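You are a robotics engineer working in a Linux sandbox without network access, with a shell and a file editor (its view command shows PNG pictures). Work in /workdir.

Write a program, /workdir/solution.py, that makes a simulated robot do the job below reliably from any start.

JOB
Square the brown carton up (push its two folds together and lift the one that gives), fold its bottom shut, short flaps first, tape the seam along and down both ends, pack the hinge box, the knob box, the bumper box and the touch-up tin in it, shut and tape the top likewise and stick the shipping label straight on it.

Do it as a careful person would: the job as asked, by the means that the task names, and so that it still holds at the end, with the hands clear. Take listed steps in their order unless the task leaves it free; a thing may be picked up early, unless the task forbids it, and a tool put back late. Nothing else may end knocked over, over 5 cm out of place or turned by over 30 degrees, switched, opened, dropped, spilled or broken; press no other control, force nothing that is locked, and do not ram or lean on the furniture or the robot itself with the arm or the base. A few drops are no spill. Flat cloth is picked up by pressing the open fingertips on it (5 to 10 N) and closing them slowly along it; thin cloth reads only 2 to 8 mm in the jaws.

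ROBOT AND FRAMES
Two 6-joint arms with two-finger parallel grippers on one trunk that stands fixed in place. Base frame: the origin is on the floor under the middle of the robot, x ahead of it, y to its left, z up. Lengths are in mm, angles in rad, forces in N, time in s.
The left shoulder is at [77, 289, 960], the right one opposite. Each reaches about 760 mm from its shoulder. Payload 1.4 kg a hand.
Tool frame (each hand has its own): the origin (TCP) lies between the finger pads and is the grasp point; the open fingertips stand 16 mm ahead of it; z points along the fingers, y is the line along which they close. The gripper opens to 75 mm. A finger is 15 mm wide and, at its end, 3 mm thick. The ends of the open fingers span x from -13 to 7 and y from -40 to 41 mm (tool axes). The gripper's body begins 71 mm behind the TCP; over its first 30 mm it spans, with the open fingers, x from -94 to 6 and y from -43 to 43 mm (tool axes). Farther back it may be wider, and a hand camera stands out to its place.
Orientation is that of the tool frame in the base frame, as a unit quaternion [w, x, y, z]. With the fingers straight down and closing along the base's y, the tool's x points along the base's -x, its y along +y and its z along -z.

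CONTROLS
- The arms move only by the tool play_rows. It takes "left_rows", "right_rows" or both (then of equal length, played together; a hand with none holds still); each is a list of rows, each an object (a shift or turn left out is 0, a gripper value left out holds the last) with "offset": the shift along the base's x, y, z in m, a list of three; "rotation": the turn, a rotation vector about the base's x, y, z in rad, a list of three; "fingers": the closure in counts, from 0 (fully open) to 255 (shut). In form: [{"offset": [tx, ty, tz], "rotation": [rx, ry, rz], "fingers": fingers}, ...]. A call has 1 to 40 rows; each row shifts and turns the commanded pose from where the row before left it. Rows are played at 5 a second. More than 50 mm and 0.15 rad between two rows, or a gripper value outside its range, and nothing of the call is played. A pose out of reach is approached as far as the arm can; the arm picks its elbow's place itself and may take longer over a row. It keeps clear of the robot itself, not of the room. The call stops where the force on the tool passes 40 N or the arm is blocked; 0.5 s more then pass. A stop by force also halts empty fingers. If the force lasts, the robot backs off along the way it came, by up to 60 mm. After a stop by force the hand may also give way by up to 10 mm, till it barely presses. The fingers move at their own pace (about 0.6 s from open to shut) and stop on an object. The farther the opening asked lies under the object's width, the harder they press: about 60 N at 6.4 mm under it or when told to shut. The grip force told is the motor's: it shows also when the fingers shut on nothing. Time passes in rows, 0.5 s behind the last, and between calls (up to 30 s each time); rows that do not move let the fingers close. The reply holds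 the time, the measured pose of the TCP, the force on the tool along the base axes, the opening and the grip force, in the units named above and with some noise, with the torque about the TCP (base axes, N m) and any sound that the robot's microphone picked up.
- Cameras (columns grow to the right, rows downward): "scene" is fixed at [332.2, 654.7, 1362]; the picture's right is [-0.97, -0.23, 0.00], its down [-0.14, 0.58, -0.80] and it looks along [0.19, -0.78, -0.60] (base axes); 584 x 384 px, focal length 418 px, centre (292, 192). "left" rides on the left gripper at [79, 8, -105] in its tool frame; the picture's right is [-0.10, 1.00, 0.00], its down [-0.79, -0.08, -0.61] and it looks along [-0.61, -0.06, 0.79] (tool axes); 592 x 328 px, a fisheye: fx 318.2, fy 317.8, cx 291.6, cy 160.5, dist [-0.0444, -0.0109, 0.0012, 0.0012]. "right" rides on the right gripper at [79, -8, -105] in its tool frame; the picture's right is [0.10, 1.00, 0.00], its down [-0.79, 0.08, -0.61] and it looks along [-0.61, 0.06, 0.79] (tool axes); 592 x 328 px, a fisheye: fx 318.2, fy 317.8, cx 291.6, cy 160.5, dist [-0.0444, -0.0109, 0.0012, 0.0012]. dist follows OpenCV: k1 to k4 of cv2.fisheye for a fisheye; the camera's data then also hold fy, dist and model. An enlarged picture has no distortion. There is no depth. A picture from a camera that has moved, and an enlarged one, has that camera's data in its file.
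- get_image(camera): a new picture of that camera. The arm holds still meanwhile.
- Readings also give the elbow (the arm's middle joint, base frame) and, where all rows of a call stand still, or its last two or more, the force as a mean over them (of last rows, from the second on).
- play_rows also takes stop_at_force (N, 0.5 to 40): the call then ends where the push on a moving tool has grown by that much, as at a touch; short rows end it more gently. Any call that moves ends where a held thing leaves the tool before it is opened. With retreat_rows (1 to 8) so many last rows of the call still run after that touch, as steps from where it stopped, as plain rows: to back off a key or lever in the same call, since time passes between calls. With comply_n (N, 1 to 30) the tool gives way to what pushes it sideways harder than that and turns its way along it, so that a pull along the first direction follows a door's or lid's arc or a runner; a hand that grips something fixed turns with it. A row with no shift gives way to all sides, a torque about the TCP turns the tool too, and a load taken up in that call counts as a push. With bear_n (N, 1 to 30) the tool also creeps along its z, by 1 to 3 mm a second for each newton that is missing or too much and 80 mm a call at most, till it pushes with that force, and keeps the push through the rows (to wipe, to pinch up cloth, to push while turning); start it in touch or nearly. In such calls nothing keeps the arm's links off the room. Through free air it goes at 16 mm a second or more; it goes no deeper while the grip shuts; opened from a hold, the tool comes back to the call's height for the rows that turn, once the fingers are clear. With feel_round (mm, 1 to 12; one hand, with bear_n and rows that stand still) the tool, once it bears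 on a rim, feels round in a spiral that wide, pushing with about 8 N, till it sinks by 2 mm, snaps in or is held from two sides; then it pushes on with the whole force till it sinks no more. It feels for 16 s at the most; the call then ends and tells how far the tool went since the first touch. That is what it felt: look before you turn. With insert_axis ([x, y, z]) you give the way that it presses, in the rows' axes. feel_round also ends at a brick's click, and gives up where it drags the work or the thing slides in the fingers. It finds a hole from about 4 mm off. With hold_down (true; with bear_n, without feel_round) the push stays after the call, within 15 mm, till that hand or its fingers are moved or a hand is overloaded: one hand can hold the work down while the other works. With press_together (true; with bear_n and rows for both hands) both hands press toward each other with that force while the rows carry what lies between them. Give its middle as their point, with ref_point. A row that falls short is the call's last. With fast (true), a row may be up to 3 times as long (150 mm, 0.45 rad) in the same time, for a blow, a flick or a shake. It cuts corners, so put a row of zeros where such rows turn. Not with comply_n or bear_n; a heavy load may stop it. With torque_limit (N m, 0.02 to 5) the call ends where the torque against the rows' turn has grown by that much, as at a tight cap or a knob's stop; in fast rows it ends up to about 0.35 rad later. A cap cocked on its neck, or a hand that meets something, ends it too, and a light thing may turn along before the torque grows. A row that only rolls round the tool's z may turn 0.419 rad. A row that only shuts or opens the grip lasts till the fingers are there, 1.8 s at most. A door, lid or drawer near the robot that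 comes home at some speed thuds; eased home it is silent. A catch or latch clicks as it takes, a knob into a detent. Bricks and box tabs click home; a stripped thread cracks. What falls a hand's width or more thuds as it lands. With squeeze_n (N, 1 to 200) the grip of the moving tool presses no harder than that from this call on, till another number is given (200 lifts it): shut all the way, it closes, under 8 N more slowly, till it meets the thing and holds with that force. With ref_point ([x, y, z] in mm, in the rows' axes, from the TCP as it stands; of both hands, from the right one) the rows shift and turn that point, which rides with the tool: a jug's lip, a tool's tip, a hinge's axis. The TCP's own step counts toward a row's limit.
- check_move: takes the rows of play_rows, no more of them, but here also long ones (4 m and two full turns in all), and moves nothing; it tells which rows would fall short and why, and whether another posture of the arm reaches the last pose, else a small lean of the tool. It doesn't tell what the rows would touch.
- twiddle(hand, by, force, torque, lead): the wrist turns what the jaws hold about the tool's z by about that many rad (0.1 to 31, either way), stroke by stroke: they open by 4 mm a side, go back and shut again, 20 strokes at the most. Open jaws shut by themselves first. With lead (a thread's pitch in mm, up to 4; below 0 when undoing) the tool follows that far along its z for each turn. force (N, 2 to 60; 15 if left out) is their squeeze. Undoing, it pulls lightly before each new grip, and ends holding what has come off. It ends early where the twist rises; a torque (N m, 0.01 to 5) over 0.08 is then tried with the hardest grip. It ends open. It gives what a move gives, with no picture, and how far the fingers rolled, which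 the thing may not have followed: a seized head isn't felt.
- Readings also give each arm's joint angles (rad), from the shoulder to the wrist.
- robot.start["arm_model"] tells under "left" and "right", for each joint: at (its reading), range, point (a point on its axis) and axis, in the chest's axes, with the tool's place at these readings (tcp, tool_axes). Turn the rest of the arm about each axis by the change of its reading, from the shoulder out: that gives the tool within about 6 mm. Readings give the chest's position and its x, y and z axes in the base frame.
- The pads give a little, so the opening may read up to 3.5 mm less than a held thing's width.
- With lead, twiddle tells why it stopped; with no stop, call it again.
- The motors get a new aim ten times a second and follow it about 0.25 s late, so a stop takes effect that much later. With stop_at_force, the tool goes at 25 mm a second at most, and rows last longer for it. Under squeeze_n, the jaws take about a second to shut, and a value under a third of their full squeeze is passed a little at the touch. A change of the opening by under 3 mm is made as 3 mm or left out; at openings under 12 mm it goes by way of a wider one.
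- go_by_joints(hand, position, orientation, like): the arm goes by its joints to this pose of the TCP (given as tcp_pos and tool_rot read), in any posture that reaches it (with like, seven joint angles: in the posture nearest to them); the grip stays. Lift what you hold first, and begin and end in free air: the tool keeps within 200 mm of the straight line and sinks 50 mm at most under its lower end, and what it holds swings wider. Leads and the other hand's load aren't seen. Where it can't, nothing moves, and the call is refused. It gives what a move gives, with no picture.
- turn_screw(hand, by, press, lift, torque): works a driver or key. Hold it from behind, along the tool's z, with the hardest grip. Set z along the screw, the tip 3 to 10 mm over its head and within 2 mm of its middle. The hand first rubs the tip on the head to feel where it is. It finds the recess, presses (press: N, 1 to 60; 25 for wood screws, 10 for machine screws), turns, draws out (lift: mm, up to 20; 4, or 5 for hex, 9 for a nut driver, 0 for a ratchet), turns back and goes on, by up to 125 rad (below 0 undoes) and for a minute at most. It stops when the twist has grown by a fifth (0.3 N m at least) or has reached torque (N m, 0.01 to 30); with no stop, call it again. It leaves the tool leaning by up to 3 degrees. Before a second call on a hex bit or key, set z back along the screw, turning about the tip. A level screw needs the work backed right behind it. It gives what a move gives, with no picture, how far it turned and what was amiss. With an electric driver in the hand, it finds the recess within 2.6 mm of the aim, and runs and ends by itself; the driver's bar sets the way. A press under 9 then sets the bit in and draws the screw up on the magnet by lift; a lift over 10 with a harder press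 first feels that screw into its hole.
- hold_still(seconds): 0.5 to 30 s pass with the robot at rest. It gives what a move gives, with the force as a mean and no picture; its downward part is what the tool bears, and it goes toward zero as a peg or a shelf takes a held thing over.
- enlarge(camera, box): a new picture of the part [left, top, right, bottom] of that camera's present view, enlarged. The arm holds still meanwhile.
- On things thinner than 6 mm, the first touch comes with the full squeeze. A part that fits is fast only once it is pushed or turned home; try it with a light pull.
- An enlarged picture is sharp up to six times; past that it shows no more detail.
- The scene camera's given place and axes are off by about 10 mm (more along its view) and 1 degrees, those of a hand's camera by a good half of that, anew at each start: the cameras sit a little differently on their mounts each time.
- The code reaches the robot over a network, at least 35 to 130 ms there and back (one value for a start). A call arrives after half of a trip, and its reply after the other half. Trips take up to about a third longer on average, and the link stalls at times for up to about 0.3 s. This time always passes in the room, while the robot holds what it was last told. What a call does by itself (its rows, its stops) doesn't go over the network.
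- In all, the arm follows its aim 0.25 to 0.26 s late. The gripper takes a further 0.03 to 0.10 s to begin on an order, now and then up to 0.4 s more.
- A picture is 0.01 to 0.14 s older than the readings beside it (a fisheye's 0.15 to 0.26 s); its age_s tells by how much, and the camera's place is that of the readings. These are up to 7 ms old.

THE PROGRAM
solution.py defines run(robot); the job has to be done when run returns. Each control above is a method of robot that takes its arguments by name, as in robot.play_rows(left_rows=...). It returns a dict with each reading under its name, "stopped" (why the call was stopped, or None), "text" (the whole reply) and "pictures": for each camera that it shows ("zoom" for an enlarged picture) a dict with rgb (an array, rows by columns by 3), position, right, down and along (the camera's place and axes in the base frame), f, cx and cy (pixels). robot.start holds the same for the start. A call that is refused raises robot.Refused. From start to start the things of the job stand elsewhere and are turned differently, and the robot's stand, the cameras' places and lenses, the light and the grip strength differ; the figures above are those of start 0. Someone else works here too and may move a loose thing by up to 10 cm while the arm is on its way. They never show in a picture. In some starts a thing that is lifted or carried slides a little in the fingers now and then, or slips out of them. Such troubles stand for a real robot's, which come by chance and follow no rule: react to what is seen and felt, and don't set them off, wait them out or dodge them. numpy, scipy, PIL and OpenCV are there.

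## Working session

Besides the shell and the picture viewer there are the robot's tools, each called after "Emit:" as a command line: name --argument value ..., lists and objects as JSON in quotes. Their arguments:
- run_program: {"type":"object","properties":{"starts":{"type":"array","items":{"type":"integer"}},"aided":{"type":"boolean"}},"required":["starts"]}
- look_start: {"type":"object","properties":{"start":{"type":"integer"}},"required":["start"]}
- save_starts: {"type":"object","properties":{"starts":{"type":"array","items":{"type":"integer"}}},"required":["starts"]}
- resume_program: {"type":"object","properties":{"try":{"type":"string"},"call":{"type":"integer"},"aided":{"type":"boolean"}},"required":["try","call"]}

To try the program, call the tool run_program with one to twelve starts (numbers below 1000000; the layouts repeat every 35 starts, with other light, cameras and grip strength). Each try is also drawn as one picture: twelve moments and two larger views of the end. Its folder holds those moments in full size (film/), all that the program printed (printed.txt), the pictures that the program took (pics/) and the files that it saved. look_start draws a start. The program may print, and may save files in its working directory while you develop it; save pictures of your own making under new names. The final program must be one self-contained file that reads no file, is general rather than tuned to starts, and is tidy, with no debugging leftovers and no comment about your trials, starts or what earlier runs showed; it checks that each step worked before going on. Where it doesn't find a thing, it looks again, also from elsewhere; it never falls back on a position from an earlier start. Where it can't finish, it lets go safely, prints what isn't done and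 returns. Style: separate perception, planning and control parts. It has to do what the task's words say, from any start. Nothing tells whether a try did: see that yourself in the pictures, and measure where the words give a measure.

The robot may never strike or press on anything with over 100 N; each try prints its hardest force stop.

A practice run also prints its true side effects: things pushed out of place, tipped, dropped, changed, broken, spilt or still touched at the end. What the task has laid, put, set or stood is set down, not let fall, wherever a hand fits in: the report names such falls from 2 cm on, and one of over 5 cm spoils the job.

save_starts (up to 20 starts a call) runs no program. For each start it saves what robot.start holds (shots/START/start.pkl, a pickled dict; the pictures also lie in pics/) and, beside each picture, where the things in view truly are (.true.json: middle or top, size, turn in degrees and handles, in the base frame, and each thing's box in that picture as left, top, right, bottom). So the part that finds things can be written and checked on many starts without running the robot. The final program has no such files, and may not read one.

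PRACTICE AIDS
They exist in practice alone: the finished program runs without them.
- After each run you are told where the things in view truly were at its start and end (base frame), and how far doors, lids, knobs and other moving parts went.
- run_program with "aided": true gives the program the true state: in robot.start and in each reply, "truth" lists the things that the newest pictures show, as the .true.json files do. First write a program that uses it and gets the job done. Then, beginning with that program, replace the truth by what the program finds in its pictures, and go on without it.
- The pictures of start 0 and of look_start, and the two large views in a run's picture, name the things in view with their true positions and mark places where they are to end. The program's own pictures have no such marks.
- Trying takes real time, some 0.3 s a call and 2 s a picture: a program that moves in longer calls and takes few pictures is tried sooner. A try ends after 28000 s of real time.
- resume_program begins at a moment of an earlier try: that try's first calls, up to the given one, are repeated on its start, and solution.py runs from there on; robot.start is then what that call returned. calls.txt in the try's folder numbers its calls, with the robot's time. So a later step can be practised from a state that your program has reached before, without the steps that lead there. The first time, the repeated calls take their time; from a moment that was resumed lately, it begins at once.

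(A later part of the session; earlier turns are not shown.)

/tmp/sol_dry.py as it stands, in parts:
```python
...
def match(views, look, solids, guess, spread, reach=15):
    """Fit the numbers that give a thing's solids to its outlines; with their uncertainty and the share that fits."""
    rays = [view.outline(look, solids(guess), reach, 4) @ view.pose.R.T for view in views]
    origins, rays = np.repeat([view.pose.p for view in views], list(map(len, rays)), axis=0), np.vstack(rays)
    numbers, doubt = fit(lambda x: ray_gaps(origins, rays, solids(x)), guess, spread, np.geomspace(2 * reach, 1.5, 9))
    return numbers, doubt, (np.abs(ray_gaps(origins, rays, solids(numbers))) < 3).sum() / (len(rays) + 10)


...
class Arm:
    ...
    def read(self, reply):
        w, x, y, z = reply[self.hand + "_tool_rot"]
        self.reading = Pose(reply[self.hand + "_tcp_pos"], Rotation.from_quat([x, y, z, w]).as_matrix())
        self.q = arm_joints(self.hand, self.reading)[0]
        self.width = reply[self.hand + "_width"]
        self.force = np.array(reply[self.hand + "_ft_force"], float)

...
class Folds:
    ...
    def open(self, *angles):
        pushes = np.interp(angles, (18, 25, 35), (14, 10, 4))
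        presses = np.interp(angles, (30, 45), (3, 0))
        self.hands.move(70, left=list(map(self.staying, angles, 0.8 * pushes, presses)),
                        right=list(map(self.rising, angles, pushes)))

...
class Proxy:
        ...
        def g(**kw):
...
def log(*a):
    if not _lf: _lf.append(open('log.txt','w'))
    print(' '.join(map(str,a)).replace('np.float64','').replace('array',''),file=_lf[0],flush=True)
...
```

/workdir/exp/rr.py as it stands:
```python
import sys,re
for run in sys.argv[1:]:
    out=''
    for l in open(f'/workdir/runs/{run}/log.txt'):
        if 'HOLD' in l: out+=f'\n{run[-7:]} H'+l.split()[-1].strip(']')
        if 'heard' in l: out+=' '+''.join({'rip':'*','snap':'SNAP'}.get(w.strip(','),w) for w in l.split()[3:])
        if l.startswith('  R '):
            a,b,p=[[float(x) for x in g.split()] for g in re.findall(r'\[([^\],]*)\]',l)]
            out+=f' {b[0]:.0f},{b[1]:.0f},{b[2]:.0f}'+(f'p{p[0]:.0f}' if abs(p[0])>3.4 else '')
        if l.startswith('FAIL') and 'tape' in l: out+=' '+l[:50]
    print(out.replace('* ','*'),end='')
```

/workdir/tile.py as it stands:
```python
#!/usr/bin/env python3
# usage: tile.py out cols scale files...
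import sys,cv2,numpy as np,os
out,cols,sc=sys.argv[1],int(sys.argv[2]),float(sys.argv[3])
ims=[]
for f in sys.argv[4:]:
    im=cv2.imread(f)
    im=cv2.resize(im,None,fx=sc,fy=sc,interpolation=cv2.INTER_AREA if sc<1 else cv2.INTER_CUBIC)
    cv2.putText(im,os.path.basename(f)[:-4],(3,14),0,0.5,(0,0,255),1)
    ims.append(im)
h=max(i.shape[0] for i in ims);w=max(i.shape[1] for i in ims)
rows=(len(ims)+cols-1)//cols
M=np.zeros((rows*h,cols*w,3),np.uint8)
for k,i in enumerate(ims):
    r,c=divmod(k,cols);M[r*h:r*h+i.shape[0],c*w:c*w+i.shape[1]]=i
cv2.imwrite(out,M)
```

```bash
cd /workdir; cat src/50_control.py
```

```text
# ----------------------------------------------------------------------------
# Control
# ----------------------------------------------------------------------------

class Aim:
    """Where a tool is to be, with what force it is to push there, and how its fingers are to stand."""

    def __init__(self, pose, force=(0, 0, 0), fingers=None):
        self.pose, self.force, self.fingers = pose, np.array(force, float), fingers

    def blend(self, other, t):
        return Aim(self.pose.blend(other.pose, t), self.force + t * (other.force - self.force), other.fingers)


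def drawn(path, press, drag):
    """Aims that press a fingertip down and draw it along some poses against a drag (N)."""
    ways = np.diff([pose.p for pose in path[:1] + path], axis=0)
    return [Aim(pose, drag * way / (np.linalg.norm(way) + 2) - press * EZ) for pose, way in zip(path, ways)]


class Arm:
    """One arm's readings and command, which leads the aim by the joints' friction and give."""

    def __init__(self, hand, reply):
        self.hand = hand
        self.build = Build(hand)
        self.prepare((0, 0, TIP), 75)
        self.release()
        self.read(reply)
        self.restart()

    def read(self, reply):
        w, x, y, z = reply[self.hand + "_tool_rot"]
        self.reading = Pose(reply[self.hand + "_tcp_pos"], Rotation.from_quat([x, y, z, w]).as_matrix())
        self.q = arm_joints(self.hand, self.reading)[0]
        self.width = reply[self.hand + "_width"]
        self.force = np.array(reply[self.hand + "_ft_force"], float)

    def restart(self):
        """Go on from where the arm is, as the robot does at the start and after a stop."""
        self.command, self.sense, self.trim = self.reading, np.zeros(6), np.zeros(6)
        self.aim, self.lost, self.strained = Aim(self.pose), False, False

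    def rebuild(self, errors):
        before = self.pose
        self.build = Build(self.hand, errors)
        self.aim = Aim(self.pose @ before.inverse() @ self.aim.pose)

    @property
    def torques(self):
        """What the gears bear (N m)."""
        return weight_torques(self.hand, self.q) - JOINT_STIFFNESS * (arm_joints(self.hand, self.command)[0] - self.q)

    @property
    def pose(self):
        return self.build.tool(self.q, self.torques)

    @property
    def push(self):
        """The force (N) at the contact, judged by how far the joints trail their command."""
        friction = self.sense * (JOINT_LAG + JOINT_LAG_PER_NM * np.abs(self.torques))
        effort = JOINT_STIFFNESS * (arm_joints(self.hand, self.command)[0] - self.q - friction)
        effort -= joint_torques(self.hand, self.q, self.load[0], self.load[1] * EZ)
        levers = joint_torques(self.hand, self.q, self.contact, np.eye(3))
        doubt = JOINT_STIFFNESS * JOINT_LAG
        return np.linalg.lstsq(levers / doubt[:, None], effort / doubt, rcond=None)[0]

    @property
    def point(self):
        """Where the contact is."""
        return self.pose(self.contact)

    def prepare(self, contact, opening):
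        """Choose the point of the tool that is to touch next, and the opening with which the hand travels."""
        self.contact, self.opening = vec(*contact), opening

    def touching(self, point, R):
        """The tool pose that has the contact at a point."""
        return Pose(point, R) @ Pose(-self.contact)

    def hold(self, thing, spheres, weight):
        """Note that the hand holds a thing, whose pose is given in the tool frame."""
        self.held, self.load = (placed(thing, spheres),), (thing.p, weight)

    def release(self):
        self.held, self.load = (), (vec(0, 0, 0), 0.0)

    @property
    def spheres(self):
        return placed(self.build.seat, arm_spheres(self.hand, self.build.joints(self.pose)[0], self.width, self.held))

    def spheres_at(self, q):
        return placed(self.build.seat, arm_spheres(self.hand, q, self.width if self.held else self.opening, self.held))

    def joints_for(self, pose):
        q, margin = self.build.joints(pose)
        if margin < -0.05:
            raise Failure(f"the {self.hand} hand cannot reach {pose.p.round()}")
        return q

    def command_for(self, aim, slack=False):
        """Advance to the next aim and give the pose to command for it.

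        With slack, a command that lies far ahead is taken back by as much as the joints' friction makes up for.
        """
        q = self.joints_for(aim.pose)
        self.sense = np.clip(self.sense + (q - self.build.joints(self.aim.pose)[0]) / 0.003, -1, 1)
        self.aim = aim
        weight = weight_torques(self.hand, q)
        effort = (joint_torques(self.hand, q, self.contact, aim.force)
                  + joint_torques(self.hand, q, self.load[0], self.load[1] * EZ))
        sense = -0.5 * np.tanh(effort / 0.1) if slack and self.strained else self.sense
        lead = sense * (JOINT_LAG + JOINT_LAG_PER_NM * np.abs(effort - weight)) + effort / JOINT_STIFFNESS
        reading = q - self.build.twist(weight - JOINT_STIFFNESS * lead)
        q = np.clip(reading + lead + self.trim, JOINT_RANGE[:, 0] + 0.03, JOINT_RANGE[:, 1] - 0.03)
        q[2] = max(q[2], FOREARM_BEND + 0.2)
        command = arm_chain(self.hand, q)[0]
        self.strained = command.gap(arm_chain(self.hand, reading)[0])[0] > np.clip(6 * np.linalg.norm(aim.force), 38, 90)
        return command.shifted(max(0, -body_gap(command)) * EX)

    def correct(self):
        """Lead the joints on by what they still lack; those that have to turn back get less lead at first."""
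        lack = self.build.joints(self.aim.pose)[0] - self.build.joints(self.pose)[0]
        leading = self.sense * np.sign(lack) > 0.7
        self.trim = np.clip(self.trim + 0.9 * lack * leading, -0.03, 0.03)
        self.sense = np.where(leading | (np.abs(lack) < 0.002), self.sense, np.sign(lack) * (0.8, 0.8, 0.75, 1, 1, 1))


class Hands:
    """Moves both arms along aims."""

    def __init__(self, robot):
        self.robot, self.sounds = robot, ""
        self.arms = {hand: Arm(hand, robot.start) for hand in SIDE}
        self.left, self.right = self.arms["left"], self.arms["right"]

    def __getitem__(self, hand):
        return self.arms[hand]

    def move(self, speed=180.0, rest=0, options=None, **paths):
        """Take each named hand through its aims (or poses) at a speed in mm/s; paths run in step."""
        paths = {hand: [a if isinstance(a, Aim) else Aim(a) for a in (path if isinstance(path, list) else [path])]
                 for hand, path in paths.items()}
        rows = {hand: [] for hand in paths}
        last = {hand: self[hand].aim for hand in paths}
        for index in range(max(map(len, paths.values()))):
            goals = {hand: path[min(index, len(path) - 1)] for hand, path in paths.items()}
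            count = 1
            for hand, goal in goals.items():
                distance, angle = last[hand].pose.gap(goal.pose)
                push = np.linalg.norm(goal.force - last[hand].force)
                count = max(count, 5 * max(distance, 250 * angle, 3 * push) / speed, angle / 0.135)
            count = int(np.ceil(count - 1e-6))
            for hand, goal in goals.items():
                rows[hand] += [last[hand].blend(goal, (k + 1) / count) for k in range(count)]
            last = goals
        if speed > 55:
            for hand, aims in rows.items():
                before = ([self[hand].aim] + aims)[-2]
                aims[-1:] = [before.blend(aims[-1], share) for share in (0.6, 0.88, 1)]
        self.play({hand: aims + [aims[-1]] * rest for hand, aims in rows.items()}, options or {})

    def play(self, aims, options):
        """Play one aim a row. No call may end with a command far ahead, since that counts as a blocked arm."""
        steps, rows = [dict(zip(aims, together)) for together in zip(*aims.values())], []
        for step in steps:
            rows += self.rows_to(step)
            if len(rows) > 32 or step is steps[-1]:
                if step is not steps[-1]:
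                    rows += self.rows_to(step) * 2
                if any(self[hand].strained for hand in step):
                    rows += self.rows_to(step) + self.rows_to(step, slack=True)
                self.send(rows, options)
                rows = []

    def rows_to(self, aims, slack=False):
        """The rows that take the hands on to their next aims."""
        commands = {hand: self[hand].command_for(aim, slack) for hand, aim in aims.items()}
        gaps = np.array([self[hand].command.gap(command) for hand, command in commands.items()])
        parts = int(max(1, np.ceil((gaps / (49.0, 0.149)).max())))
        row = {}
        for hand, command in commands.items():
            arm = self[hand]
            row[hand] = {"offset": ((command.p - arm.command.p) / parts / 1000).tolist(),
                         "rotation": (turn_vector(command.R @ arm.command.R.T) / parts).tolist()}
            if aims[hand].fingers is not None:
                row[hand]["fingers"] = int(np.clip(round(255 * (1 - aims[hand].fingers / 75)), 0, 255))
            arm.command = command
        return [row] * parts

    def send(self, rows, options):
        for first in range(0, len(rows), 40):
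            batch = {hand + "_rows": [row[hand] for row in rows[first:first + 40]] for hand in rows[0]}
            reply = self.robot.play_rows(**batch, **options)
            for arm in self.arms.values():
                arm.read(reply)
            self.sounds += "".join(line for line in reply["text"].splitlines() if line.startswith("heard"))
            if reply["stopped"] or "out of reach" in reply["text"]:
                for hand in SIDE if reply["stopped"] else rows[0]:
                    self[hand].restart()
                    if not reply["stopped"]:
                        self.take_over(hand)
                    self[hand].lost = True
                raise Failure("an arm was held up on its way")

    def take_over(self, hand):
        """Get to know an arm's command again after a call that was cut short."""
        arm = self[hand]
        x, y, z, w = Rotation.from_matrix(arm.reading.R).as_quat().tolist()
        arm.restart()
        with contextlib.suppress(self.robot.Refused):
            arm.read(self.robot.go_by_joints(hand=hand, position=arm.reading.p.tolist(), orientation=[w, x, y, z]))

    def listen(self):
        """What has been heard since this was last asked."""
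        sounds, self.sounds = self.sounds, ""
        return sounds

    def wait(self, seconds):
        reply = self.robot.hold_still(seconds=seconds)
        for arm in self.arms.values():
            arm.read(reply)

    def settle(self, *hands, within=1.5):
        """Bring free hands to their aims more exactly."""
        self.wait(0.5)
        for _ in range(3):
            off = [hand for hand in hands if np.linalg.norm(
                self[hand].pose(self[hand].contact) - self[hand].aim.pose(self[hand].contact)) > within]
            if not off:
                return
            for hand in off:
                self[hand].correct()
            self.play({hand: [self[hand].aim] * 2 for hand in off}, {})

    def travel(self, hand, goal, obstacles, speed=230.0):
        """Take a hand to a pose along a way that keeps clear of the obstacles and the other arm."""
        arm = self[hand]
        way = find_way(arm, self[OTHER[hand]].spheres, obstacles,
                       arm.build.joints(arm.aim.pose)[0], arm.joints_for(goal))
        poses = [arm.build.seat @ arm_chain(hand, q)[0] for q in way]
        steps = [max(np.multiply(a.gap(b), (1, 340))) for a, b in zip(poses, poses[1:])]
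        along = np.cumsum(np.r_[0, np.maximum(steps, 1e-3)])
        strides = np.cumsum([0.5] + [1] * int(along[-1] * 5 / speed - 0.8) + [0.7, 0.4, 0.2])
        marks = np.interp(strides[:-1] / strides[-1] * along[-1], along, range(len(poses)))
        path = [poses[int(mark)].blend(poses[int(mark) + 1], mark % 1) for mark in marks] + [goal]
        arm.trim = np.zeros(6)
        fingers = None if arm.held else arm.opening
        self.play({hand: [Aim(pose, fingers=fingers) for pose in path + [goal]]}, {})
        if arm.lost and not arm.held:
            self.wait(0.5)
            self.take_over(hand)
            self.move(60, **{hand: goal})

    def back_off(self, hand, obstacles):
        """Stop pushing, and take a hand a short way straight to where it has most room."""
        arm, other = self[hand], self[OTHER[hand]].spheres
        here, back = arm.pose, -45 * arm.pose.R[:, 2]
        shifts = [60 * EZ, back, back + 60 * EZ, 200 * EZ, *(rz(yaw) @ (35, 0, 50) for yaw in range(0, 360, 90))]

        def merit(shift):
            poses = [here.shifted(share * shift) for share in (0.2, 0.5, 1)]
            return arm.build.joints(poses[-1])[1] > 0, sum(ease(arm, pose, other, obstacles) for pose in poses)

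        self.move(80, **{hand: [here, here.shifted(max(shifts, key=merit))]})

    def grip(self, squeeze=200.0, **widths):
        """Set the opening (mm) of the named hands."""
        aims = {hand: [Aim(self[hand].aim.pose, self[hand].aim.force, width)] * 3 for hand, width in widths.items()}
        self.play(aims, {"squeeze_n": squeeze})
```

```bash
cd /workdir; python3 tile.py v/a.png 2 1.3 runs/074_start99/film/07_919s.png runs/074_start99/film/08_1129s.png; W=220 ./lg 074_start99 537 543; grep -n -E '^ *(44[0-9]|45[0-3]|54[0-9])\b' runs/074_start99/calls.txt | cut -c1-60 | head -30
```

```text
#537 t1104.1 l aim [318.6 -4.1 941.2] err [3. -0. 0.6] [-0.1 -0.6 0.3] P [-0.1 -0.8 -1.6] w 21.8 g 15
 R [-113. 0. 12.] [-110.3 -1.3 12.6] [-0.4 -0.7 -1.6] [15, 80]
#538 t1105.4 l aim [318.6 -4.1 941.2] err [2.7 -1.6 2.] [-0.2 -0.8 -0.1] P [-0.1 -0.6 -7.4] w 21.8 g 41
 R [-113. 0. 12.] [-111.3 -2.6 14.] [-0.4 -0.5 -7.4] [41, 80]
 TEXT 539 heard: rip
#539 t1107.6 l aim [371.6 21.8 941.3] err [-3.8 -3.9 -0.1] [-0.7 0.8 -0.3] P [1.1 -1.1 -8.4] w 21.8 g 21
 R [-54. 0. 12.] [-59.2 -1.9 11.9] [0.5 -1.5 -8.4] [21, 80]
#540 t1113.2 l aim [371.6 21.8 941.3] err [-2.3 -4. 0.6] [-0.8 1. -0.5] P [1. -0.8 -10.] w 21.8 g 40
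#540 t1113.2 r aim [429.8 -20. 929.3] err [1.8 -3.1 -1.4] [-0.5 0. 0.] P [0.3 0.5 -13.1] w 74.5 g 75
 R [-54. 0. 12.] [-57.8 -2.6 12.6] [0.5 -1.1 -10.] [40, 75]
 TEXT 541 heard: rip, snap
#541 t1120.3 l aim [499.3 83.9 941.2] err [11.5 -4.1 -3.6] [0. -2.4 -0.2] P [0.3 -0.7 -7.1] w 21.8 g 16
 R [88. 0. 12.] [96.5 -8.7 8.4] [-0. -0.8 -7.1] [16, 76]
#542 t1121.8 l aim [520. 94. 941.2] err [21.2 2.2 -11.2] [0.8 -4. 0.6] P [-0. -1.3 -6.] w 21.8 g 14
 R [111. 0. 12.] [131.1 -7.3 0.8] [-0.6 -1.1 -6.] [14, 76]
#543 t1124.0 l aim [545.8 106.6 927.2] err [16.4 -3. -2.7] [0.6 -4. 0.1] P [-0.7 -0.9 0.5] w 21.8 g 15
 R [139.7 0. -2.] [153.1 -9.8 -4.7] [-1. -0.5 0.5] [15, 76]
440:440 901.1 s play_rows
441:441 906.6 s play_rows
442:442 913.5 s play_rows
443:443 915.0 s play_rows
444:444 917.2 s play_rows
445:445 918.7 s play_rows
446:446 920.4 s play_rows
447:447 922.0 s play_rows
448:448 923.9 s play_rows
449:449 925.8 s play_rows
450:450 927.6 s play_rows
451:451 929.5 s play_rows
452:452 931.4 s play_rows
453:453 933.1 s play_rows
540:540 1113.2 s play_rows
541:541 1120.3 s play_rows
542:542 1121.8 s play_rows
543:543 1124.0 s play_rows
544:544 1125.5 s play_rows
545:545 1127.3 s play_rows
546:546 1128.9 s play_rows
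547:547 1130.6 s play_rows
548:548 1132.2 s play_rows
549:549 1133.6 s play_rows
```

View /workdir/v/a.png

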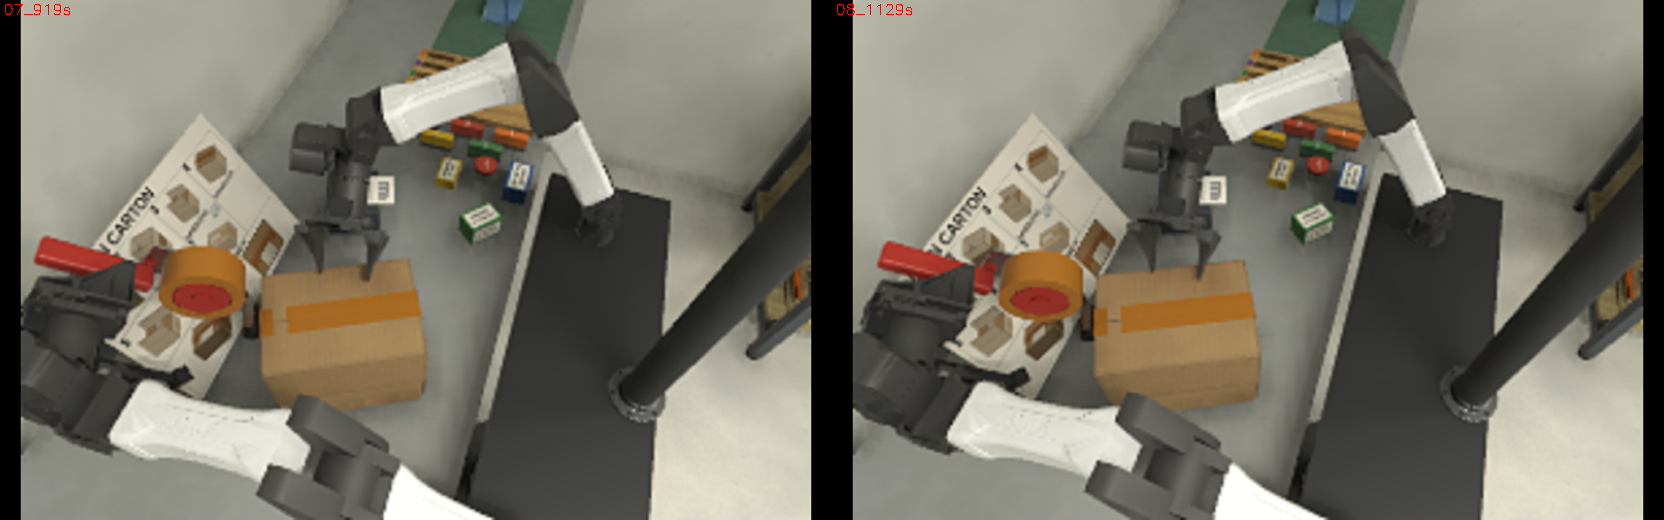

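```bash
cd /workdir; grep -n -E 'ROLLER|GRIP|OVER_GUN' src/20_things.py src/4*.py | cut -c1-200
```

```text
src/20_things.py:13:ROLL, ROLLER, ROLLER_RADIUS = vec(37.5, 9.3, 1.7), vec(141, -50, 0), 12.0
src/20_things.py:70:    head = [(100, -25, 0, 30), (*ROLLER[:2], 16, 14), (*ROLLER[:2], -16, 14)]
src/47_planplaces.py:6:FORWARD_GRIPS = [Pose((-68, -16, -3), ry(-lean) @ DOWN) for lean in range(0, 50, 7)]
src/47_planplaces.py:7:BACKWARD_GRIP, OVER_GUN = Pose((-55, -16, -3), rz(180) @ DOWN), Pose(-105 * EZ)
src/47_planplaces.py:21:def gun_grip(job, poses, grips=FORWARD_GRIPS):
src/47_planplaces.py:27:               for pose in poses for tool in (grip, grip @ OVER_GUN, grip.shifted(25 * EZ))):
src/47_planplaces.py:45:                and gun_grip(job, [pose], [BACKWARD_GRIP]) and gun_grip(job, [home, pose])):
```

```bash
cd /workdir; cat > exp/free.py <<'E'
import sys,re,numpy as np
np.set_printoptions(precision=1,suppress=True)
# estimated push of the left arm, with the gun in free air and on the walls
for run in sys.argv[1:]:
    L=open(f'/workdir/runs/{run}/log.txt').read().split('\n'); out=''
    for i,l in enumerate(L):
        if l.startswith('  R '):
            a,b,p=[[float(x) for x in g.split()] for g in re.findall(r'\[([^\],]*)\]',l)]
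            prev=[x for x in L[i-2:i] if re.match(r'#\d+ t\S+ l',x)][-1]
            rot=[float(x) for x in re.findall(r'\[([^\],]*)\]',prev)[2].split()]
            if abs(a[0]-88)<.1: out+=f' | 88: z{b[2]:.0f} rot{rot[1]:.1f} p{-p[2]:.1f}'
            if abs(a[0]+118)<.1: out+=f' | free p{-p[2]:.1f}'
    print(run[-3:],out)
E
python3 exp/free.py $(cd runs; ls -d 074_*)
```

```text
101  | free p0.9 | 88: z9 rot-2.4 p5.9 | free p1.4 | 88: z11 rot-1.2 p6.2
t70  | free p2.7 | 88: z9 rot-1.3 p6.7 | free p0.2 | 88: z10 rot-1.8 p6.7
t71  | free p0.4 | 88: z9 rot-1.3 p6.2 | free p1.4 | 88: z10 rot-1.2 p7.4
t72  | free p3.0 | 88: z11 rot-0.5 p7.0 | free p2.0 | 88: z9 rot-0.5 p6.7
t85  | free p2.6 | 88: z6 rot-2.7 p6.1 | free p-0.7 | 88: z8 rot-2.4 p5.5
t88  | free p1.3 | 88: z7 rot-2.6 p5.6 | free p3.8 | 88: z9 rot-1.4 p8.0
t91  | free p2.9 | 88: z11 rot-0.9 p6.7 | free p6.6 | 88: z11 rot-2.6 p6.9
t94  | free p1.2 | 88: z11 rot-1.9 p6.7 | free p-2.4 | 88: z13 rot-2.4 p6.1
t95  | free p1.9 | 88: z8 rot-1.9 p6.1 | free p1.1 | 88: z9 rot-2.1 p6.2
t96  | free p2.6 | 88: z8 rot-0.8 p7.3 | free p2.7 | 88: z10 rot-1.2 p7.3 | free p4.5 | 88: z10 rot-0.5 p7.6
t98  | free p-0.9 | 88: z8 rot-1.0 p6.1 | free p-5.7 | 88: z7 rot-0.8 p5.4
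t99  | free p1.8 | 88: z7 rot-2.3 p6.7 | free p2.0 | 88: z8 rot-2.4 p7.1 | free p1.7 | 88: z7 rot-2.6 p6.8 | free p1.3 | 88: z9 rot-2.1 p7.2 | free p2.5 | 88: z9 rot-1.5 p8.1
```

```bash
cd /workdir; python3 exp/rr.py $(cd runs; ls -d 074_*) | grep -o '\*\*\*.*' | sed -E 's/(-?[0-9]+),-?[0-9]+,(-?[0-9]+)/\1,\2/g' | cut -c1-190; python3 exp/rr.py 074_start96 074_start98 | sed -E 's/\*\*\*.*//' | cut -c1-300
```

```text
****94,9 *136,-10 151,-3 135,-4 134,-7 *135,-7p-6 135,-26p-6 135,-32p-6 135,-37p-6 135,-40p-6 *135,-44p-6 133,-44 133,-70 141,-55p-4 188,-55 SNAP
****90,11 *113,12 144,-2 135,-5 135,-6 135,-9 *136,-10p-6 *136,-25p-6 135,-34p-6 136,-38p-6 *136,-41p-6 134,-43 134,-70 143,-54p-5 185,-55 SNAP
*****89,9 *113,9 144,-3 137,-4 137,-9 *136,-9p-7 *134,-26p-6 134,-33p-6 134,-40p-6 *133,-43p-4 132,-43 132,-71 140,-54p-4 187,-58 SNAP
****92,10 *115,10 148,-1 137,-6 *138,-6p-6 *137,-23p-5 136,-32p-5 137,-40p-4 137,-40p-5 135,-39 136,-71 144,-54p-5 188,-56 SNAP
****92,9 *114,8 150,-2 134,-10 *135,-10p-7 133,-20p-6 *133,-32p-6 133,-38p-6 133,-40p-6 131,-43 131,-71 141,-61p-4 186,-60 SNAP thud
****92,10 *115,10 146,-4 136,-5 136,-14 *137,-14p-6 *137,-26p-6 137,-33p-6 136,-38p-6 *136,-40p-4 *136,-45p-4 135,-45 135,-73 149,-57p-5 188,-60 SNAP FAIL the tape gun has slid in the finger
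****87,11 *110,11 146,-6 139,-2p-4 140,-4 139,-8 *139,-8p-7 132,-28p-6 132,-34p-6 132,-39p-6 132,-43p-6 130,-43 130,-72 139,-55p-5 188,-58 SNAP
*****89,9 *109,9 145,-4 136,-3 136,-5 137,-7 *137,-11p-5 *136,-25p-5 137,-32p-5 136,-37p-5 *136,-42p-5 135,-41 135,-69 144,-56p-5 186,-59 SNAP
****98,6 125,5 153,-6 136,-6 134,-10 *135,-9p-6 *134,-24p-6 134,-35p-6 134,-38p-6 134,-41p-6 132,-42 133,-75 140,-58p-4 189,-59 SNAP
****94,8 *115,8 152,-2 136,-8 *136,-7p-6 136,-16p-6 *137,-31p-6 136,-35p-6 136,-40p-6 135,-42 134,-68 142,-52p-4 187,-56 SNAP
****95,7 *118,7 148,-1 134,-6 134,-10 *134,-10p-6 132,-22p-6 *132,-32p-6 132,-37p-6 132,-38p-6 132,-41p-6 130,-43 130,-68 137,-56p-4 186,-57 SNAP FAIL the tape gun has slid in the fingers 3 
****91,9 *114,9 146,-6 134,-8 *134,-10p-6 *134,-24p-4 133,-33p-4 133,-40p-4 *133,-43p-4 132,-42 132,-75 142,-60p-4 187,-61 SNAP
****90,11 *114,11 147,-6 138,-9 *136,-8p-7 131,-26p-6 131,-32p-6 131,-38p-6 131,-42p-6 129,-44 129,-72 140,-58p-5 187,-60 SNAP
****94,11 *118,11 148,-4 136,-10 *135,-13p-6 *136,-24p-6 136,-32p-6 136,-38p-6 *136,-42p-6 134,-43 134,-76 146,-58p-5 187,-60 SNAP
****95,11 *116,11 151,1 136,-12 *134,-10p-6 132,-18p-6 *132,-28p-5 132,-37p-5 *132,-40p-5 132,-43p-5 130,-47 131,-69 139,-56p-4 190,-58 SNAP
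****98,13 *121,13 154,3 153,2 146,-6 136,-6 *136,-6p-6 *136,-22p-4 136,-32p-4 *136,-38p-4 136,-42p-4 135,-42 135,-64 142,-51p-4 191,-50 SNAP FAIL the tape gun has slid in the fingers 3 ['tap
****95,8 *118,8 149,-2 138,-1 136,-5 136,-13 *136,-12p-6 133,-22p-6 *133,-33p-6 133,-38p-6 133,-41p-6 131,-44 131,-70 139,-56p-4 190,-57 SNAP
****96,9 *118,9 151,-4 135,-6 135,-6 135,-9 135,-10p-6 *135,-24p-6 135,-34p-6 135,-38p-6 *135,-41p-6 133,-42 134,-69 143,-58p-4 191,-56 SNAP
*****89,8 *111,8 144,-5 134,-8 *134,-8p-6 *130,-26p-6 130,-32p-6 130,-38p-6 130,-41p-6 128,-42 128,-74 140,-60p-4 186,-62 SNAP FAIL the tape does not hold the flaps shut 2 ['tap FAIL the car
****89,10 *111,10 147,-7 136,-8 *136,-9p-6 *133,-24p-6 133,-31p-6 133,-38p-6 *133,-40p-6 131,-42 131,-71 143,-57p-4 187,-62 SNAP
****90,10 *114,10 148,-8 133,-12 *134,-11p-6 *133,-24p-6 133,-32p-6 133,-38p-6 *133,-42p-6 132,-46 131,-75 144,-59p-4 192,-63 SNAP
****90,8 *111,8 144,-0 133,1 134,-0 134,-0 137,-2 139,-16 *134,-20p-4 131,-30p-4 130,-35p-4 131,-39p-4 131,-44p-4 129,-44 128,-67 SNAP 136,-56p-4 185,-56
****87,7 *110,7 144,1 128,5 128,6 129,5 137,-7 *138,-18p-6 *137,-28p-6 137,-36p-4 *137,-46p-4 135,-45 135,-67 SNAP 142,-55p-4 184,-54
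***93,7 SNAP*128,2 150,-7 134,-9 *133,-3p-7 *126,4p-5 126,4p-6 127,4p-7 128,3p-8 131,1p-8 138,-8p-9 SNAP 111,-174 111,-175 127,-66 122,-62 188,-59 FAIL the strip of tape is not whole 2 ['tap
****92,9 *115,8 148,-4 134,-9 *135,-8p-7 134,-17p-6 *133,-37p-5 133,-41p-4 132,-40 132,-73 141,-55p-4 184,-58 SNAP
****91,9 *112,8 149,-6 135,-13 *134,-13p-6 *134,-24p-4 134,-32p-4 134,-37p-4 *133,-41p-4 133,-46 133,-78 144,-58p-4 186,-63 SNAP

start96 H0.4 -141,8,-51 *-134,0,-34p7 *-133,-2,-18p7 -131,-3,-13p7 -136,-3,-13 -134,-6,18 -119,-5,19 *-117,-2,11 -117,-2,11 -111,-4,10 -112,-5,12 *-62,-1,11 -61,-1,12 -58,-1,11 -58,-1,12 
start96 H0.9 -141,8,-53 *-133,-2,-31p6 -134,-1,-23p6 *-133,-3,-15p6 -135,-4,-15 -132,-6,23 -116,-5,22 *-110,-1,14 -112,-4,15 *-62,-2,13 -60,-3,14 *-57,-4,13 -57,-4,14 
start96 H0.1 -141,8,-49 *-130,-3,-30p7 *-130,-5,-18p7 -131,-4,-16p7 -131,-3,-13p7 -137,-5,-11 -133,-6,21 -115,-2,19 -109,0,14 *-111,-2,15 *-58,-0,13 -57,-2,14 
start98 H FAIL the tape gun has slid in the fingers 3 ['tape
start98 H0.8 -141,5,-53 *-135,-3,-31p8 *-129,-7,-15p7 -129,-4,-15p7 -130,-5,-10p7 -134,-5,-10 -132,-5,24 -117,-5,21 *-112,-1,12 -110,-2,14 *-65,-1,12 -63,-3,12 -61,-3,12 -58,-3,12 -56,-4,13 
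start98 H0.8 FAIL the tape gun has slid in the fingers 3 ['tape
start98 H0.6 -141,1,-50 *-133,-3,-31p6 -133,-3,-22p6 *-132,-2,-16p6 -132,-1,-13p6 -133,-1,-12 -134,-2,16 -115,-1,17 *-110,2,11 -109,-0,13 *-66,-3,12 -63,-3,12 -59,-2,12 -58,-2,12 
```

```bash
cd /workdir; W=170 ./lg 074_start96 270 470 '==|FAIL|GAVE|ERROR|STOP|FC|BARE|FOLD|HOLD|AT '; cat src/60_job.py
```

```text
 FC [-1.2 -2.6 -0.3 -1.2 -3.7 0.4 -0.5 0.] [0.4 0.6 0.4 0.3 0.5 10. 2.3 10.] [(0.94), (0.94), (0.42)] 86.80089487522066 [52.1 89.4 50.4 94.2]
 FC [-5.3 7.8 -24.8 -1.2 -3.8 0.4 -0.7 0.] [0.4 0.6 0.3 0.3 0.5 10. 2.4 10.] [(0.35), (0.94), (0.25)] 86.77248615209557 [52. 89.4 50.1 94.2]
 AT [-1.2 -2.6] -0.3
 BARE [0.0]
 HOLD [46.5 3.5 0.4]
 FC [-6.1 -1. 4.2 0.7 1.5 -0.4 -0.9 0.] [0.6 0.6 0.5 0.6 9.7 9.9 3.5 10.] [(0.76), (0.74), (0.09)] 87.51494901314298 [91.5 89. 89.1 94.2]
 FC [-3.5 0.9 4.3 -0.8 1.5 -0.1 0.2 0.1] [0.7 0.7 0.4 0.6 1.8 10. 7. 10.] [(0.76), (0.75), (0.18)] 85.95631468077501 [53.6 89.2 50.6 94.3]
 FC [-3.3 1.2 4.4 -0.7 1.7 0. -0.4 0.] [0.6 0.7 0.4 0.6 1.6 10. 3.6 10.] [(0.82), (0.78), (0.19)] 86.10734991453315 [53.8 89.4 89.6 94.2]
 FC [-1.5 1.2 4.2 0.6 1.4 -0.6 2.8 0.] [0.6 0.6 0.5 0.6 9.7 9.9 6.7 10.] [(0.7), (0.69), (0.15)] 87.43550792273847 [91.4 88.8 53.1 94.2]
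FAIL the tape does not hold the flaps shut 2 ['tape_seam']
 FC [-0.5 -1. -0.2 -0.2 0.8 0. -0.1 0.1] [0.7 0.7 0.4 0.6 3.3 10. 3.7 10.] [(0.8), (0.79), (0.16)] 85.86744204574687 [54.7 89.4 89.4 94.3]
 AT [-5. -2.5] 3.9
 BARE [0.173]
FAIL the carton has been moved 4 ['tape_seam', 'hold_flaps_shut', 'close_in']
 FC [-0.1 1.3 0.2 0.5 3.6 0. 0.3 0.] [0.7 0.7 0.4 0.6 1.5 10. 3.5 10.] [(0.84), (0.84), (0.18)] 86.36474429022262 [58.3 89.4 89.8 94.3]
 AT [-5. -1.1] 4.1
 BARE [0.058, 0.021]
 FC [-0.1 -1.9 -0.8 0.1 2.8 0. 1.2 0.] [0.6 0.6 0.3 0.5 2.8 10. 2.4 10.] [(0.83), (0.83), (0.12)] 86.47651630492412 [61.1 89.4 90.9 94.3]
 FC [5. -0.7 -4.9 0.1 5.9 0. 1.2 0.] [0.6 0.6 0.3 0.5 1.6 10. 2.5 10.] [(0.83), (0.84), (0.13)] 86.45540795051409 [64.2 89.4 90.9 94.3]
 AT [-0.1 -1.9] -0.8
 BARE [0.195]
FAIL the carton has been moved 4 ['tape_seam', 'hold_flaps_shut', 'close_in']
 FC [0.2 -0.9 -0.1 -0.1 1.9 -0.1 -1. 0.] [0.6 0.7 0.4 0.5 1.5 10. 2.4 10.] [(0.81), (0.78), (0.14)] 86.35414783030501 [63. 89.2 89.9 94.3]
 AT [0.1 -2.8] -0.9
 BARE [0.078]
 HOLD [46.6 4.9 0.9]
# ----------------------------------------------------------------------------
# The job
# ----------------------------------------------------------------------------

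SURVEY = {"left": [(0.6, 0.34, 1.73, 1.25, 1.26, 0.25), (-0.47, 0.4, 2.34, 0.97, 0.55, 1.07),
                   (0.35, -0.03, 1.05, 1.14, 1.19, 1.76), (0.6, -0.22, 2.32, 0.59, 2.11, -0.25),
                   (0.47, 0.46, 1.67, 1.36, 2.2, -1.28), (0.33, 0.17, 2.08, 0.23, 1.17, -1.85),
                   (-0.16, 0.32, 1.7, 1.14, 1.34, -1.42), (-0.36, 0.01, 1.32, 1.27, 1.83, -1.03)],
          "right": [(-0.16, -0.13, 2.57, 0.03, 0.38, 1.82), (0.46, 1.12, 0.93, 1.39, 0.45, 1.79),
                    (-0.35, 0.34, 2.4, 1.16, 0.47, 0.67), (0.78, 0.45, 1.67, 1.12, 1.83, 0.46),
                    (0.58, -0.11, 1.57, 0.72, 2.22, -0.9), (0.8, 0.5, 1.77, 0.78, 2.04, -1.66),
                    (0.12, 0.32, 1.92, 0.57, 0.86, -1.27), (-0.32, 0.71, 1.41, 1.21, 0.6, -1.81)]}
OVERVIEW = {"left": [(400, 450, (-10, 0, 380)), (640, 150, (-220, 50, 380))],
            "right": [(570, -170, (-150, -30, 370)), (600, -400, (-110, 20, 370)), (370, -450, (-10, 20, 380))]}
REST = {"left": (-1.0, -0.25, 1.75, 1.3, 1.4, -0.3), "right": (-0.1, -0.25, 1.75, 1.3, 1.5, -0.1)}


class Job:
    """What the steps share: the hands, and where the things are."""

    def __init__(self, robot):
        self.robot, self.hands = robot, Hands(robot)
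        self.fixed = [(Pose((600, 0, TABLE)), (900, 1500, 170)), (Pose((760, 250, 900), ry(20)), (150, 700, 500))]
        self.things, self.borrowed, self.packed, self.possible = {}, {}, [], []
        self.carton = self.edge = self.left_edge = self.places = self.reserved = self.gun_home = None
        self.labelled = False

    def surroundings(self, without=None):
        """The boxes of all that stands on the table, but for the carton."""
        return self.fixed + [box for name, pose in self.things.items() if name != without for box in bulk(name, pose)]

    def boxes(self, carton=None):
        carton = carton or self.carton
        return self.surroundings() + (carton.panels if carton else [])

    def travel(self, hand, goal):
        self.hands.travel(hand, goal, self.boxes())

    def tuned(self, paths, cartons, size):
        return tuned(self.hands, paths, lambda numbers: list(map(self.boxes, cartons(numbers))), size)

    def leaned(self, paths, cartons):
        return leaned(self.hands, paths, [self.boxes(carton) for carton in cartons])

    def take_posture(self, hand, q):
        self.hands[hand].opening = 75
        self.travel(hand, self.hands[hand].build.seat @ arm_chain(hand, q)[0])

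    def resting(self, hand):
        arm = self.hands[hand]
        return np.abs(arm.build.joints(arm.aim.pose)[0] - REST[hand]).max() < 0.08

    def rest(self, *hands):
        for hand in hands:
            if self.hands[hand].lost or not self.resting(hand):
                self.take_posture(hand, REST[hand])

    def look(self, hand):
        """A picture from where a hand is."""
        self.hands.wait(0.5)
        arm, view = self.hands[hand], View(self.robot.get_image(camera=hand)["pictures"][hand], hand)
        view.posture, view.width = (arm.q, arm.torques), arm.width
        view.blockers = np.vstack([self.hands[OTHER[hand]].spheres + (0, 0, 0, 12),
                                   *(placed(arm.pose, spheres) for spheres in arm.held)])
        view.ride(arm.build, 6 if self.carton else 22)
        return view

    def look_at(self, hand, target, offset):
        """A hand's picture of a target, taken from about an offset away."""
        arm = self.hands[hand]
        contact, opening = arm.contact, arm.opening
        arm.prepare((0, 0, 150), 75)
        self.travel(hand, vantage(arm, target, vec(*offset), self.hands[OTHER[hand]].spheres, self.boxes()))
        arm.prepare(contact, opening)
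        return self.look(hand)

    def close_in(self, **goals):
        """Take hands to poses by the carton, and make sure from there that it is still in its place."""
        for hand, goal in goals.items():
            self.travel(hand, goal)
        shares = [bare_share(self.look(hand), self.carton) for hand in goals]
        log("   BARE", np.round(shares, 3).tolist())
        if max(shares) > 0.12:
            raise Failure("the carton has been moved")


def survey(job):
    """Look at the table from many postures, to learn how the arms are built and where the things are."""
    views = []
    job.rest("right")
    for hand in SIDE:
        for q in SURVEY[hand]:
            job.take_posture(hand, q)
            views.append(job.look(hand))
        views += [job.look_at(hand, vec(x, y, TABLE), offset) for x, y, offset in OVERVIEW[hand]]
        job.rest(hand)
        views.append(job.look(hand))
    place = guess_flat_carton(views)
    if place is None:
        raise Failure("no flat carton is to be seen")
    place, errors, misfit = calibrate(views, place)
    log("CAL", place, misfit)
    if misfit > 2:
        raise Failure("the pictures of the carton do not agree")
    for hand in SIDE:
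        job.hands[hand].rebuild(errors[hand])
    for view in views:
        view.ride(job.hands[view.camera].build, 6)
    job.carton = lying_carton(*place)
    map_table(job, views)


def map_table(job, views):
    """Note where the things and the table's edges are, and choose the places to work at."""
    for name in BULK:
        pose = locate(views, LOOKS[name])[0]
        hand = "left" if name == "tape gun" else "right"
        for x, y in itertools.product((420, 680), (400, 150)) if pose is None else ():
            views.append(job.look_at(hand, vec(x, SIDE[hand] * y, TABLE), (200 - x / 2, 0, 340)))
        pose = pose or locate(views, LOOKS[name])[0] or locate(views[-4:], LOOKS[name])[0]
        if pose is None:
            raise Failure(f"the {name} is not to be seen")
        job.things[name] = pose
    steps = light_steps(views) * clear_of(job.carton.panels)
    job.edge, job.left_edge = find_table(steps)
    foot = find_leaflet(steps, job.edge)
    job.fixed = [(foot @ Pose(R=ry(LEAFLET_LEAN)) @ Pose(np.multiply(LEAFLET, (0.5, 0, 0.5))), LEAFLET)]
    job.fixed += find_clutter(views, job.edge, job.boxes())
    job.places, job.reserved = work_places(job.edge, job.things["tape gun"].p, foot.p)


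def search(job, hand, name):
    """Find a thing again round where it was, from above and if need be from the sides."""
    last, look, views = job.things[name], LOOKS[name], []
    for shift in ((0, 0, 0), (0, 90, 0), (0, -90, 0), (-90, 0, 0)):
        views.append(job.look_at(hand, last.p + shift, (200 - last.p[0] / 2, 0, 310)))
        pose, share = max(refine(views, look, last), locate(views, look, within(last, 60 + 70 * len(views))),
                          key=lambda found: found[1] if found[0] else 0)
        if pose and share > 0.8 - 0.08 * len(views):
            job.things[name] = standing(*pose.p[:2], last.yaw + wrap(pose.yaw - last.yaw, look.period), pose.p[2])
            return job.things[name]
    raise Failure(f"the {name} is not to be found")


def approach(job, hand, name, tool):
    """Take a hand to a pose by a thing, and give the thing's exact pose as it is seen from there."""
    def unmoved(seen):
        return max(np.divide(seen.gap(planned), (15, 0.25))) < 1

    planned = job.things[name]
    job.travel(hand, planned @ tool)
    pose, share = refine([job.look(hand)], LOOKS[name], planned)
    log("   APP", name, pose and (pose.p - planned.p, round(pose.yaw - planned.yaw, 1)), round(share, 2))
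    if pose is None or not unmoved(pose):
        pose = search(job, hand, name)
        if not unmoved(pose):
            raise Failure(f"the {name} has been moved")
        job.travel(hand, pose @ tool)
    job.things[name] = pose
    return pose


def find_carton(job):
    """Look at the carton from both sides; tells whether it is as expected, rather than in another possible state."""
    views = []
    for offset in ((-70, 260, 330), (-170, 130, 370)):
        views += [job.look_at(hand, job.carton.pose.p, np.multiply(offset, (1, side, 1))) for hand, side in SIDE.items()]
        cartons, shares = zip(*[fit_carton(views, carton) for carton in (job.carton, *job.possible)])
        best = np.argmax(shares) if max(shares) > shares[0] + 0.06 else 0
        if shares[best] > 0.72 - 0.06 * len(views):
            job.carton, job.possible = cartons[best], []
            return best == 0
    raise Failure("the carton does not look as it should")
```

```bash
cd /workdir; ls runs/074_start96/pics | awk -F_ '$1>=325 && $1<=350 || $1>=486 && $1<=515' | grep png | tr '\n' ' '; cat exp/m.py | head -50; cat exp/tr.py
```

```text
329_left.png 333_left.png 336_right.png 345_left.png 488_left.png 491_right.png 496_left.png 503_left.png 506_left.png 509_right.png import glob
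for f in sorted(glob.glob('/workdir/src/[0-8]*.py')): exec(open(f).read())
np.set_printoptions(linewidth=200,suppress=True,precision=2)
import json,pickle,sys
def truths(k): return {t['name']:t for f in glob.glob(f'/workdir/shots/{k}/pics/*.true.json') for t in json.load(open(f))['things']}
def flat_truth(T):
    t=T.get('brown carton inside') 
    if t: return np.r_[vec(*t['top'][:2])+45*vec(-sind(t['yaw']),cosd(t['yaw'])),t['yaw']]
    t=T['brown carton left wall']; yaw=np.degrees(np.arctan2(-t['axis'][1],-t['axis'][0]))-90
    return np.r_[vec(*t['centre'][:2])+35*vec(cosd(yaw),sind(yaw)),yaw]
def loadview(f):
    p,cam,P,R,post,hid,T=pickle.load(open(f,'rb')); p['rgb']=cv2.imdecode(p['rgb'],1); v=View(p,cam); v.pose=Pose(P,R); v.posture=post; v.hidden=cv2.imdecode(hid,0); v.T=T; v.n=int(f[-8:-4]); return v
def loadviews(run,a=0,b=9999): return [loadview(f) for f in sorted(glob.glob(f'/workdir/runs/{run}/st/v*.pkl')) if a<=int(f[-8:-4])<=b and 'dist' in pickle.load(open(f,'rb'))[0]]
log=print
class _U(pickle.Unpickler):
    def persistent_load(s,i): return None
    def find_class(s,m,n): return globals()[n] if n in globals() and not m.startswith(('numpy','scipy')) else super().find_class(m,n)
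def loadjob(run,n): return _U(open(f'/workdir/runs/{run}/st/{n}.pkl','rb')).load()
def surveyed(k):
    run=f'066_start{k}'; job,T=loadjob(run,72); vs=loadviews(run,0,72)
    for v in vs:
        if v.posture is not None:
            v.width=75; v.blockers=job.hands[OTHER[v.camera]].spheres+(0,0,0,12); v.ride(job.hands[v.camera].build,6)
    return job,vs,T
KS=[4,12,14,17,22,24,26,28,29,30]
def grid(ims,cols,s=1):
    ims=[cv2.resize(i,(592,328)) if i.shape[:2]!=ims[0].shape[:2] else i for i in ims]
    while len(ims)%cols: ims.append(0*ims[0])
    g=np.vstack([np.hstack(ims[i:i+cols]) for i in range(0,len(ims),cols)]); cv2.imwrite('v/a.png',cv2.resize(g,None,fx=s,fy=s,interpolation=cv2.INTER_AREA)[...,::-1])
def gauge_of(job,k):
    f=flat_truth(truths(k)); return Pose((*job.place[:2],0),rz(job.place[2]))@Pose((*f[:2],0),rz(f[2])).inverse()
def tp(T,n,g): t=T[n]; return g@Pose(t['centre'],rz(t['yaw']))
def crops(vs,look,solids,rad=70,size=160,reach=15):
    out=[]; c=np.mean([s[0] for s in solids],0)
    for v in vs:
        px=v.project(c)[0]
        if not(0<px[0]<v.rgb.shape[1] and 0<px[1]<v.rgb.shape[0]): continue
        r=rad*v.focal[0]/np.linalg.norm(c-v.pose.p); s=size/2/r
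        M=np.array([[s,0,size/2-s*px[0]],[0,s,size/2-s*px[1]]])
        W=lambda im,f=cv2.INTER_LINEAR: cv2.warpAffine(im,M,(size,size),flags=f)
        if W(v.hidden).mean()>0.9: continue
        im=W(v.rgb).copy()
        for m,col in ((v.hidden,(90,90,90)),(v.blots(look.colours),(255,0,255))):
            cv2.drawContours(im,cv2.findContours((W(m*255)>127).astype(np.uint8),cv2.RETR_LIST,cv2.CHAIN_APPROX_NONE)[0],-1,col,1)
        uv=np.mgrid[:size,:size][::-1].reshape(2,-1).T
        inside=(ray_gaps(v.pose.p,v.rays((uv-M[:,2])/s)@v.pose.R.T,solids)<0).reshape(size,size).astype(np.uint8)
        cv2.drawContours(im,cv2.findContours(inside,cv2.RETR_LIST,cv2.CHAIN_APPROX_NONE)[0],-1,(0,255,255),1)
        ra=v.outline(look,solids,reach,4)
        if len(ra):
            for p in v.project(v.pose(ra*100))*s+M[:,2]: cv2.circle(im,tuple(map(int,p.round())),1,(255,0,0),-1)
exec(open('/workdir/exp/m.py').read())
import os
run,a,b=sys.argv[1],int(sys.argv[2]),int(sys.argv[3]); names=sys.argv[4:] or ['brown carton']
for n in range(a,b+1):
    if not os.path.exists(f'/workdir/runs/{run}/st/{n}.pkl'): continue
    job,T=loadjob(run,n)
    if names==['?']: print({k:{x:y for x,y in t.items() if x not in('name','box')} for k,t in T.items()}); break
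    print(n,' | '.join(f"{T[k].get('centre',T[k].get('top'))} y{T[k].get('yaw')} t{T[k].get('tilt')}" for k in names),' '.join(f"{''.join(w[0] for w in k.split())}={t['now']:.0f}" for k,t in sorted(T.items(),key=lambda x:x[0].split()[::-1]) if 'now' in t) if 'brown carton' in names else '')
```

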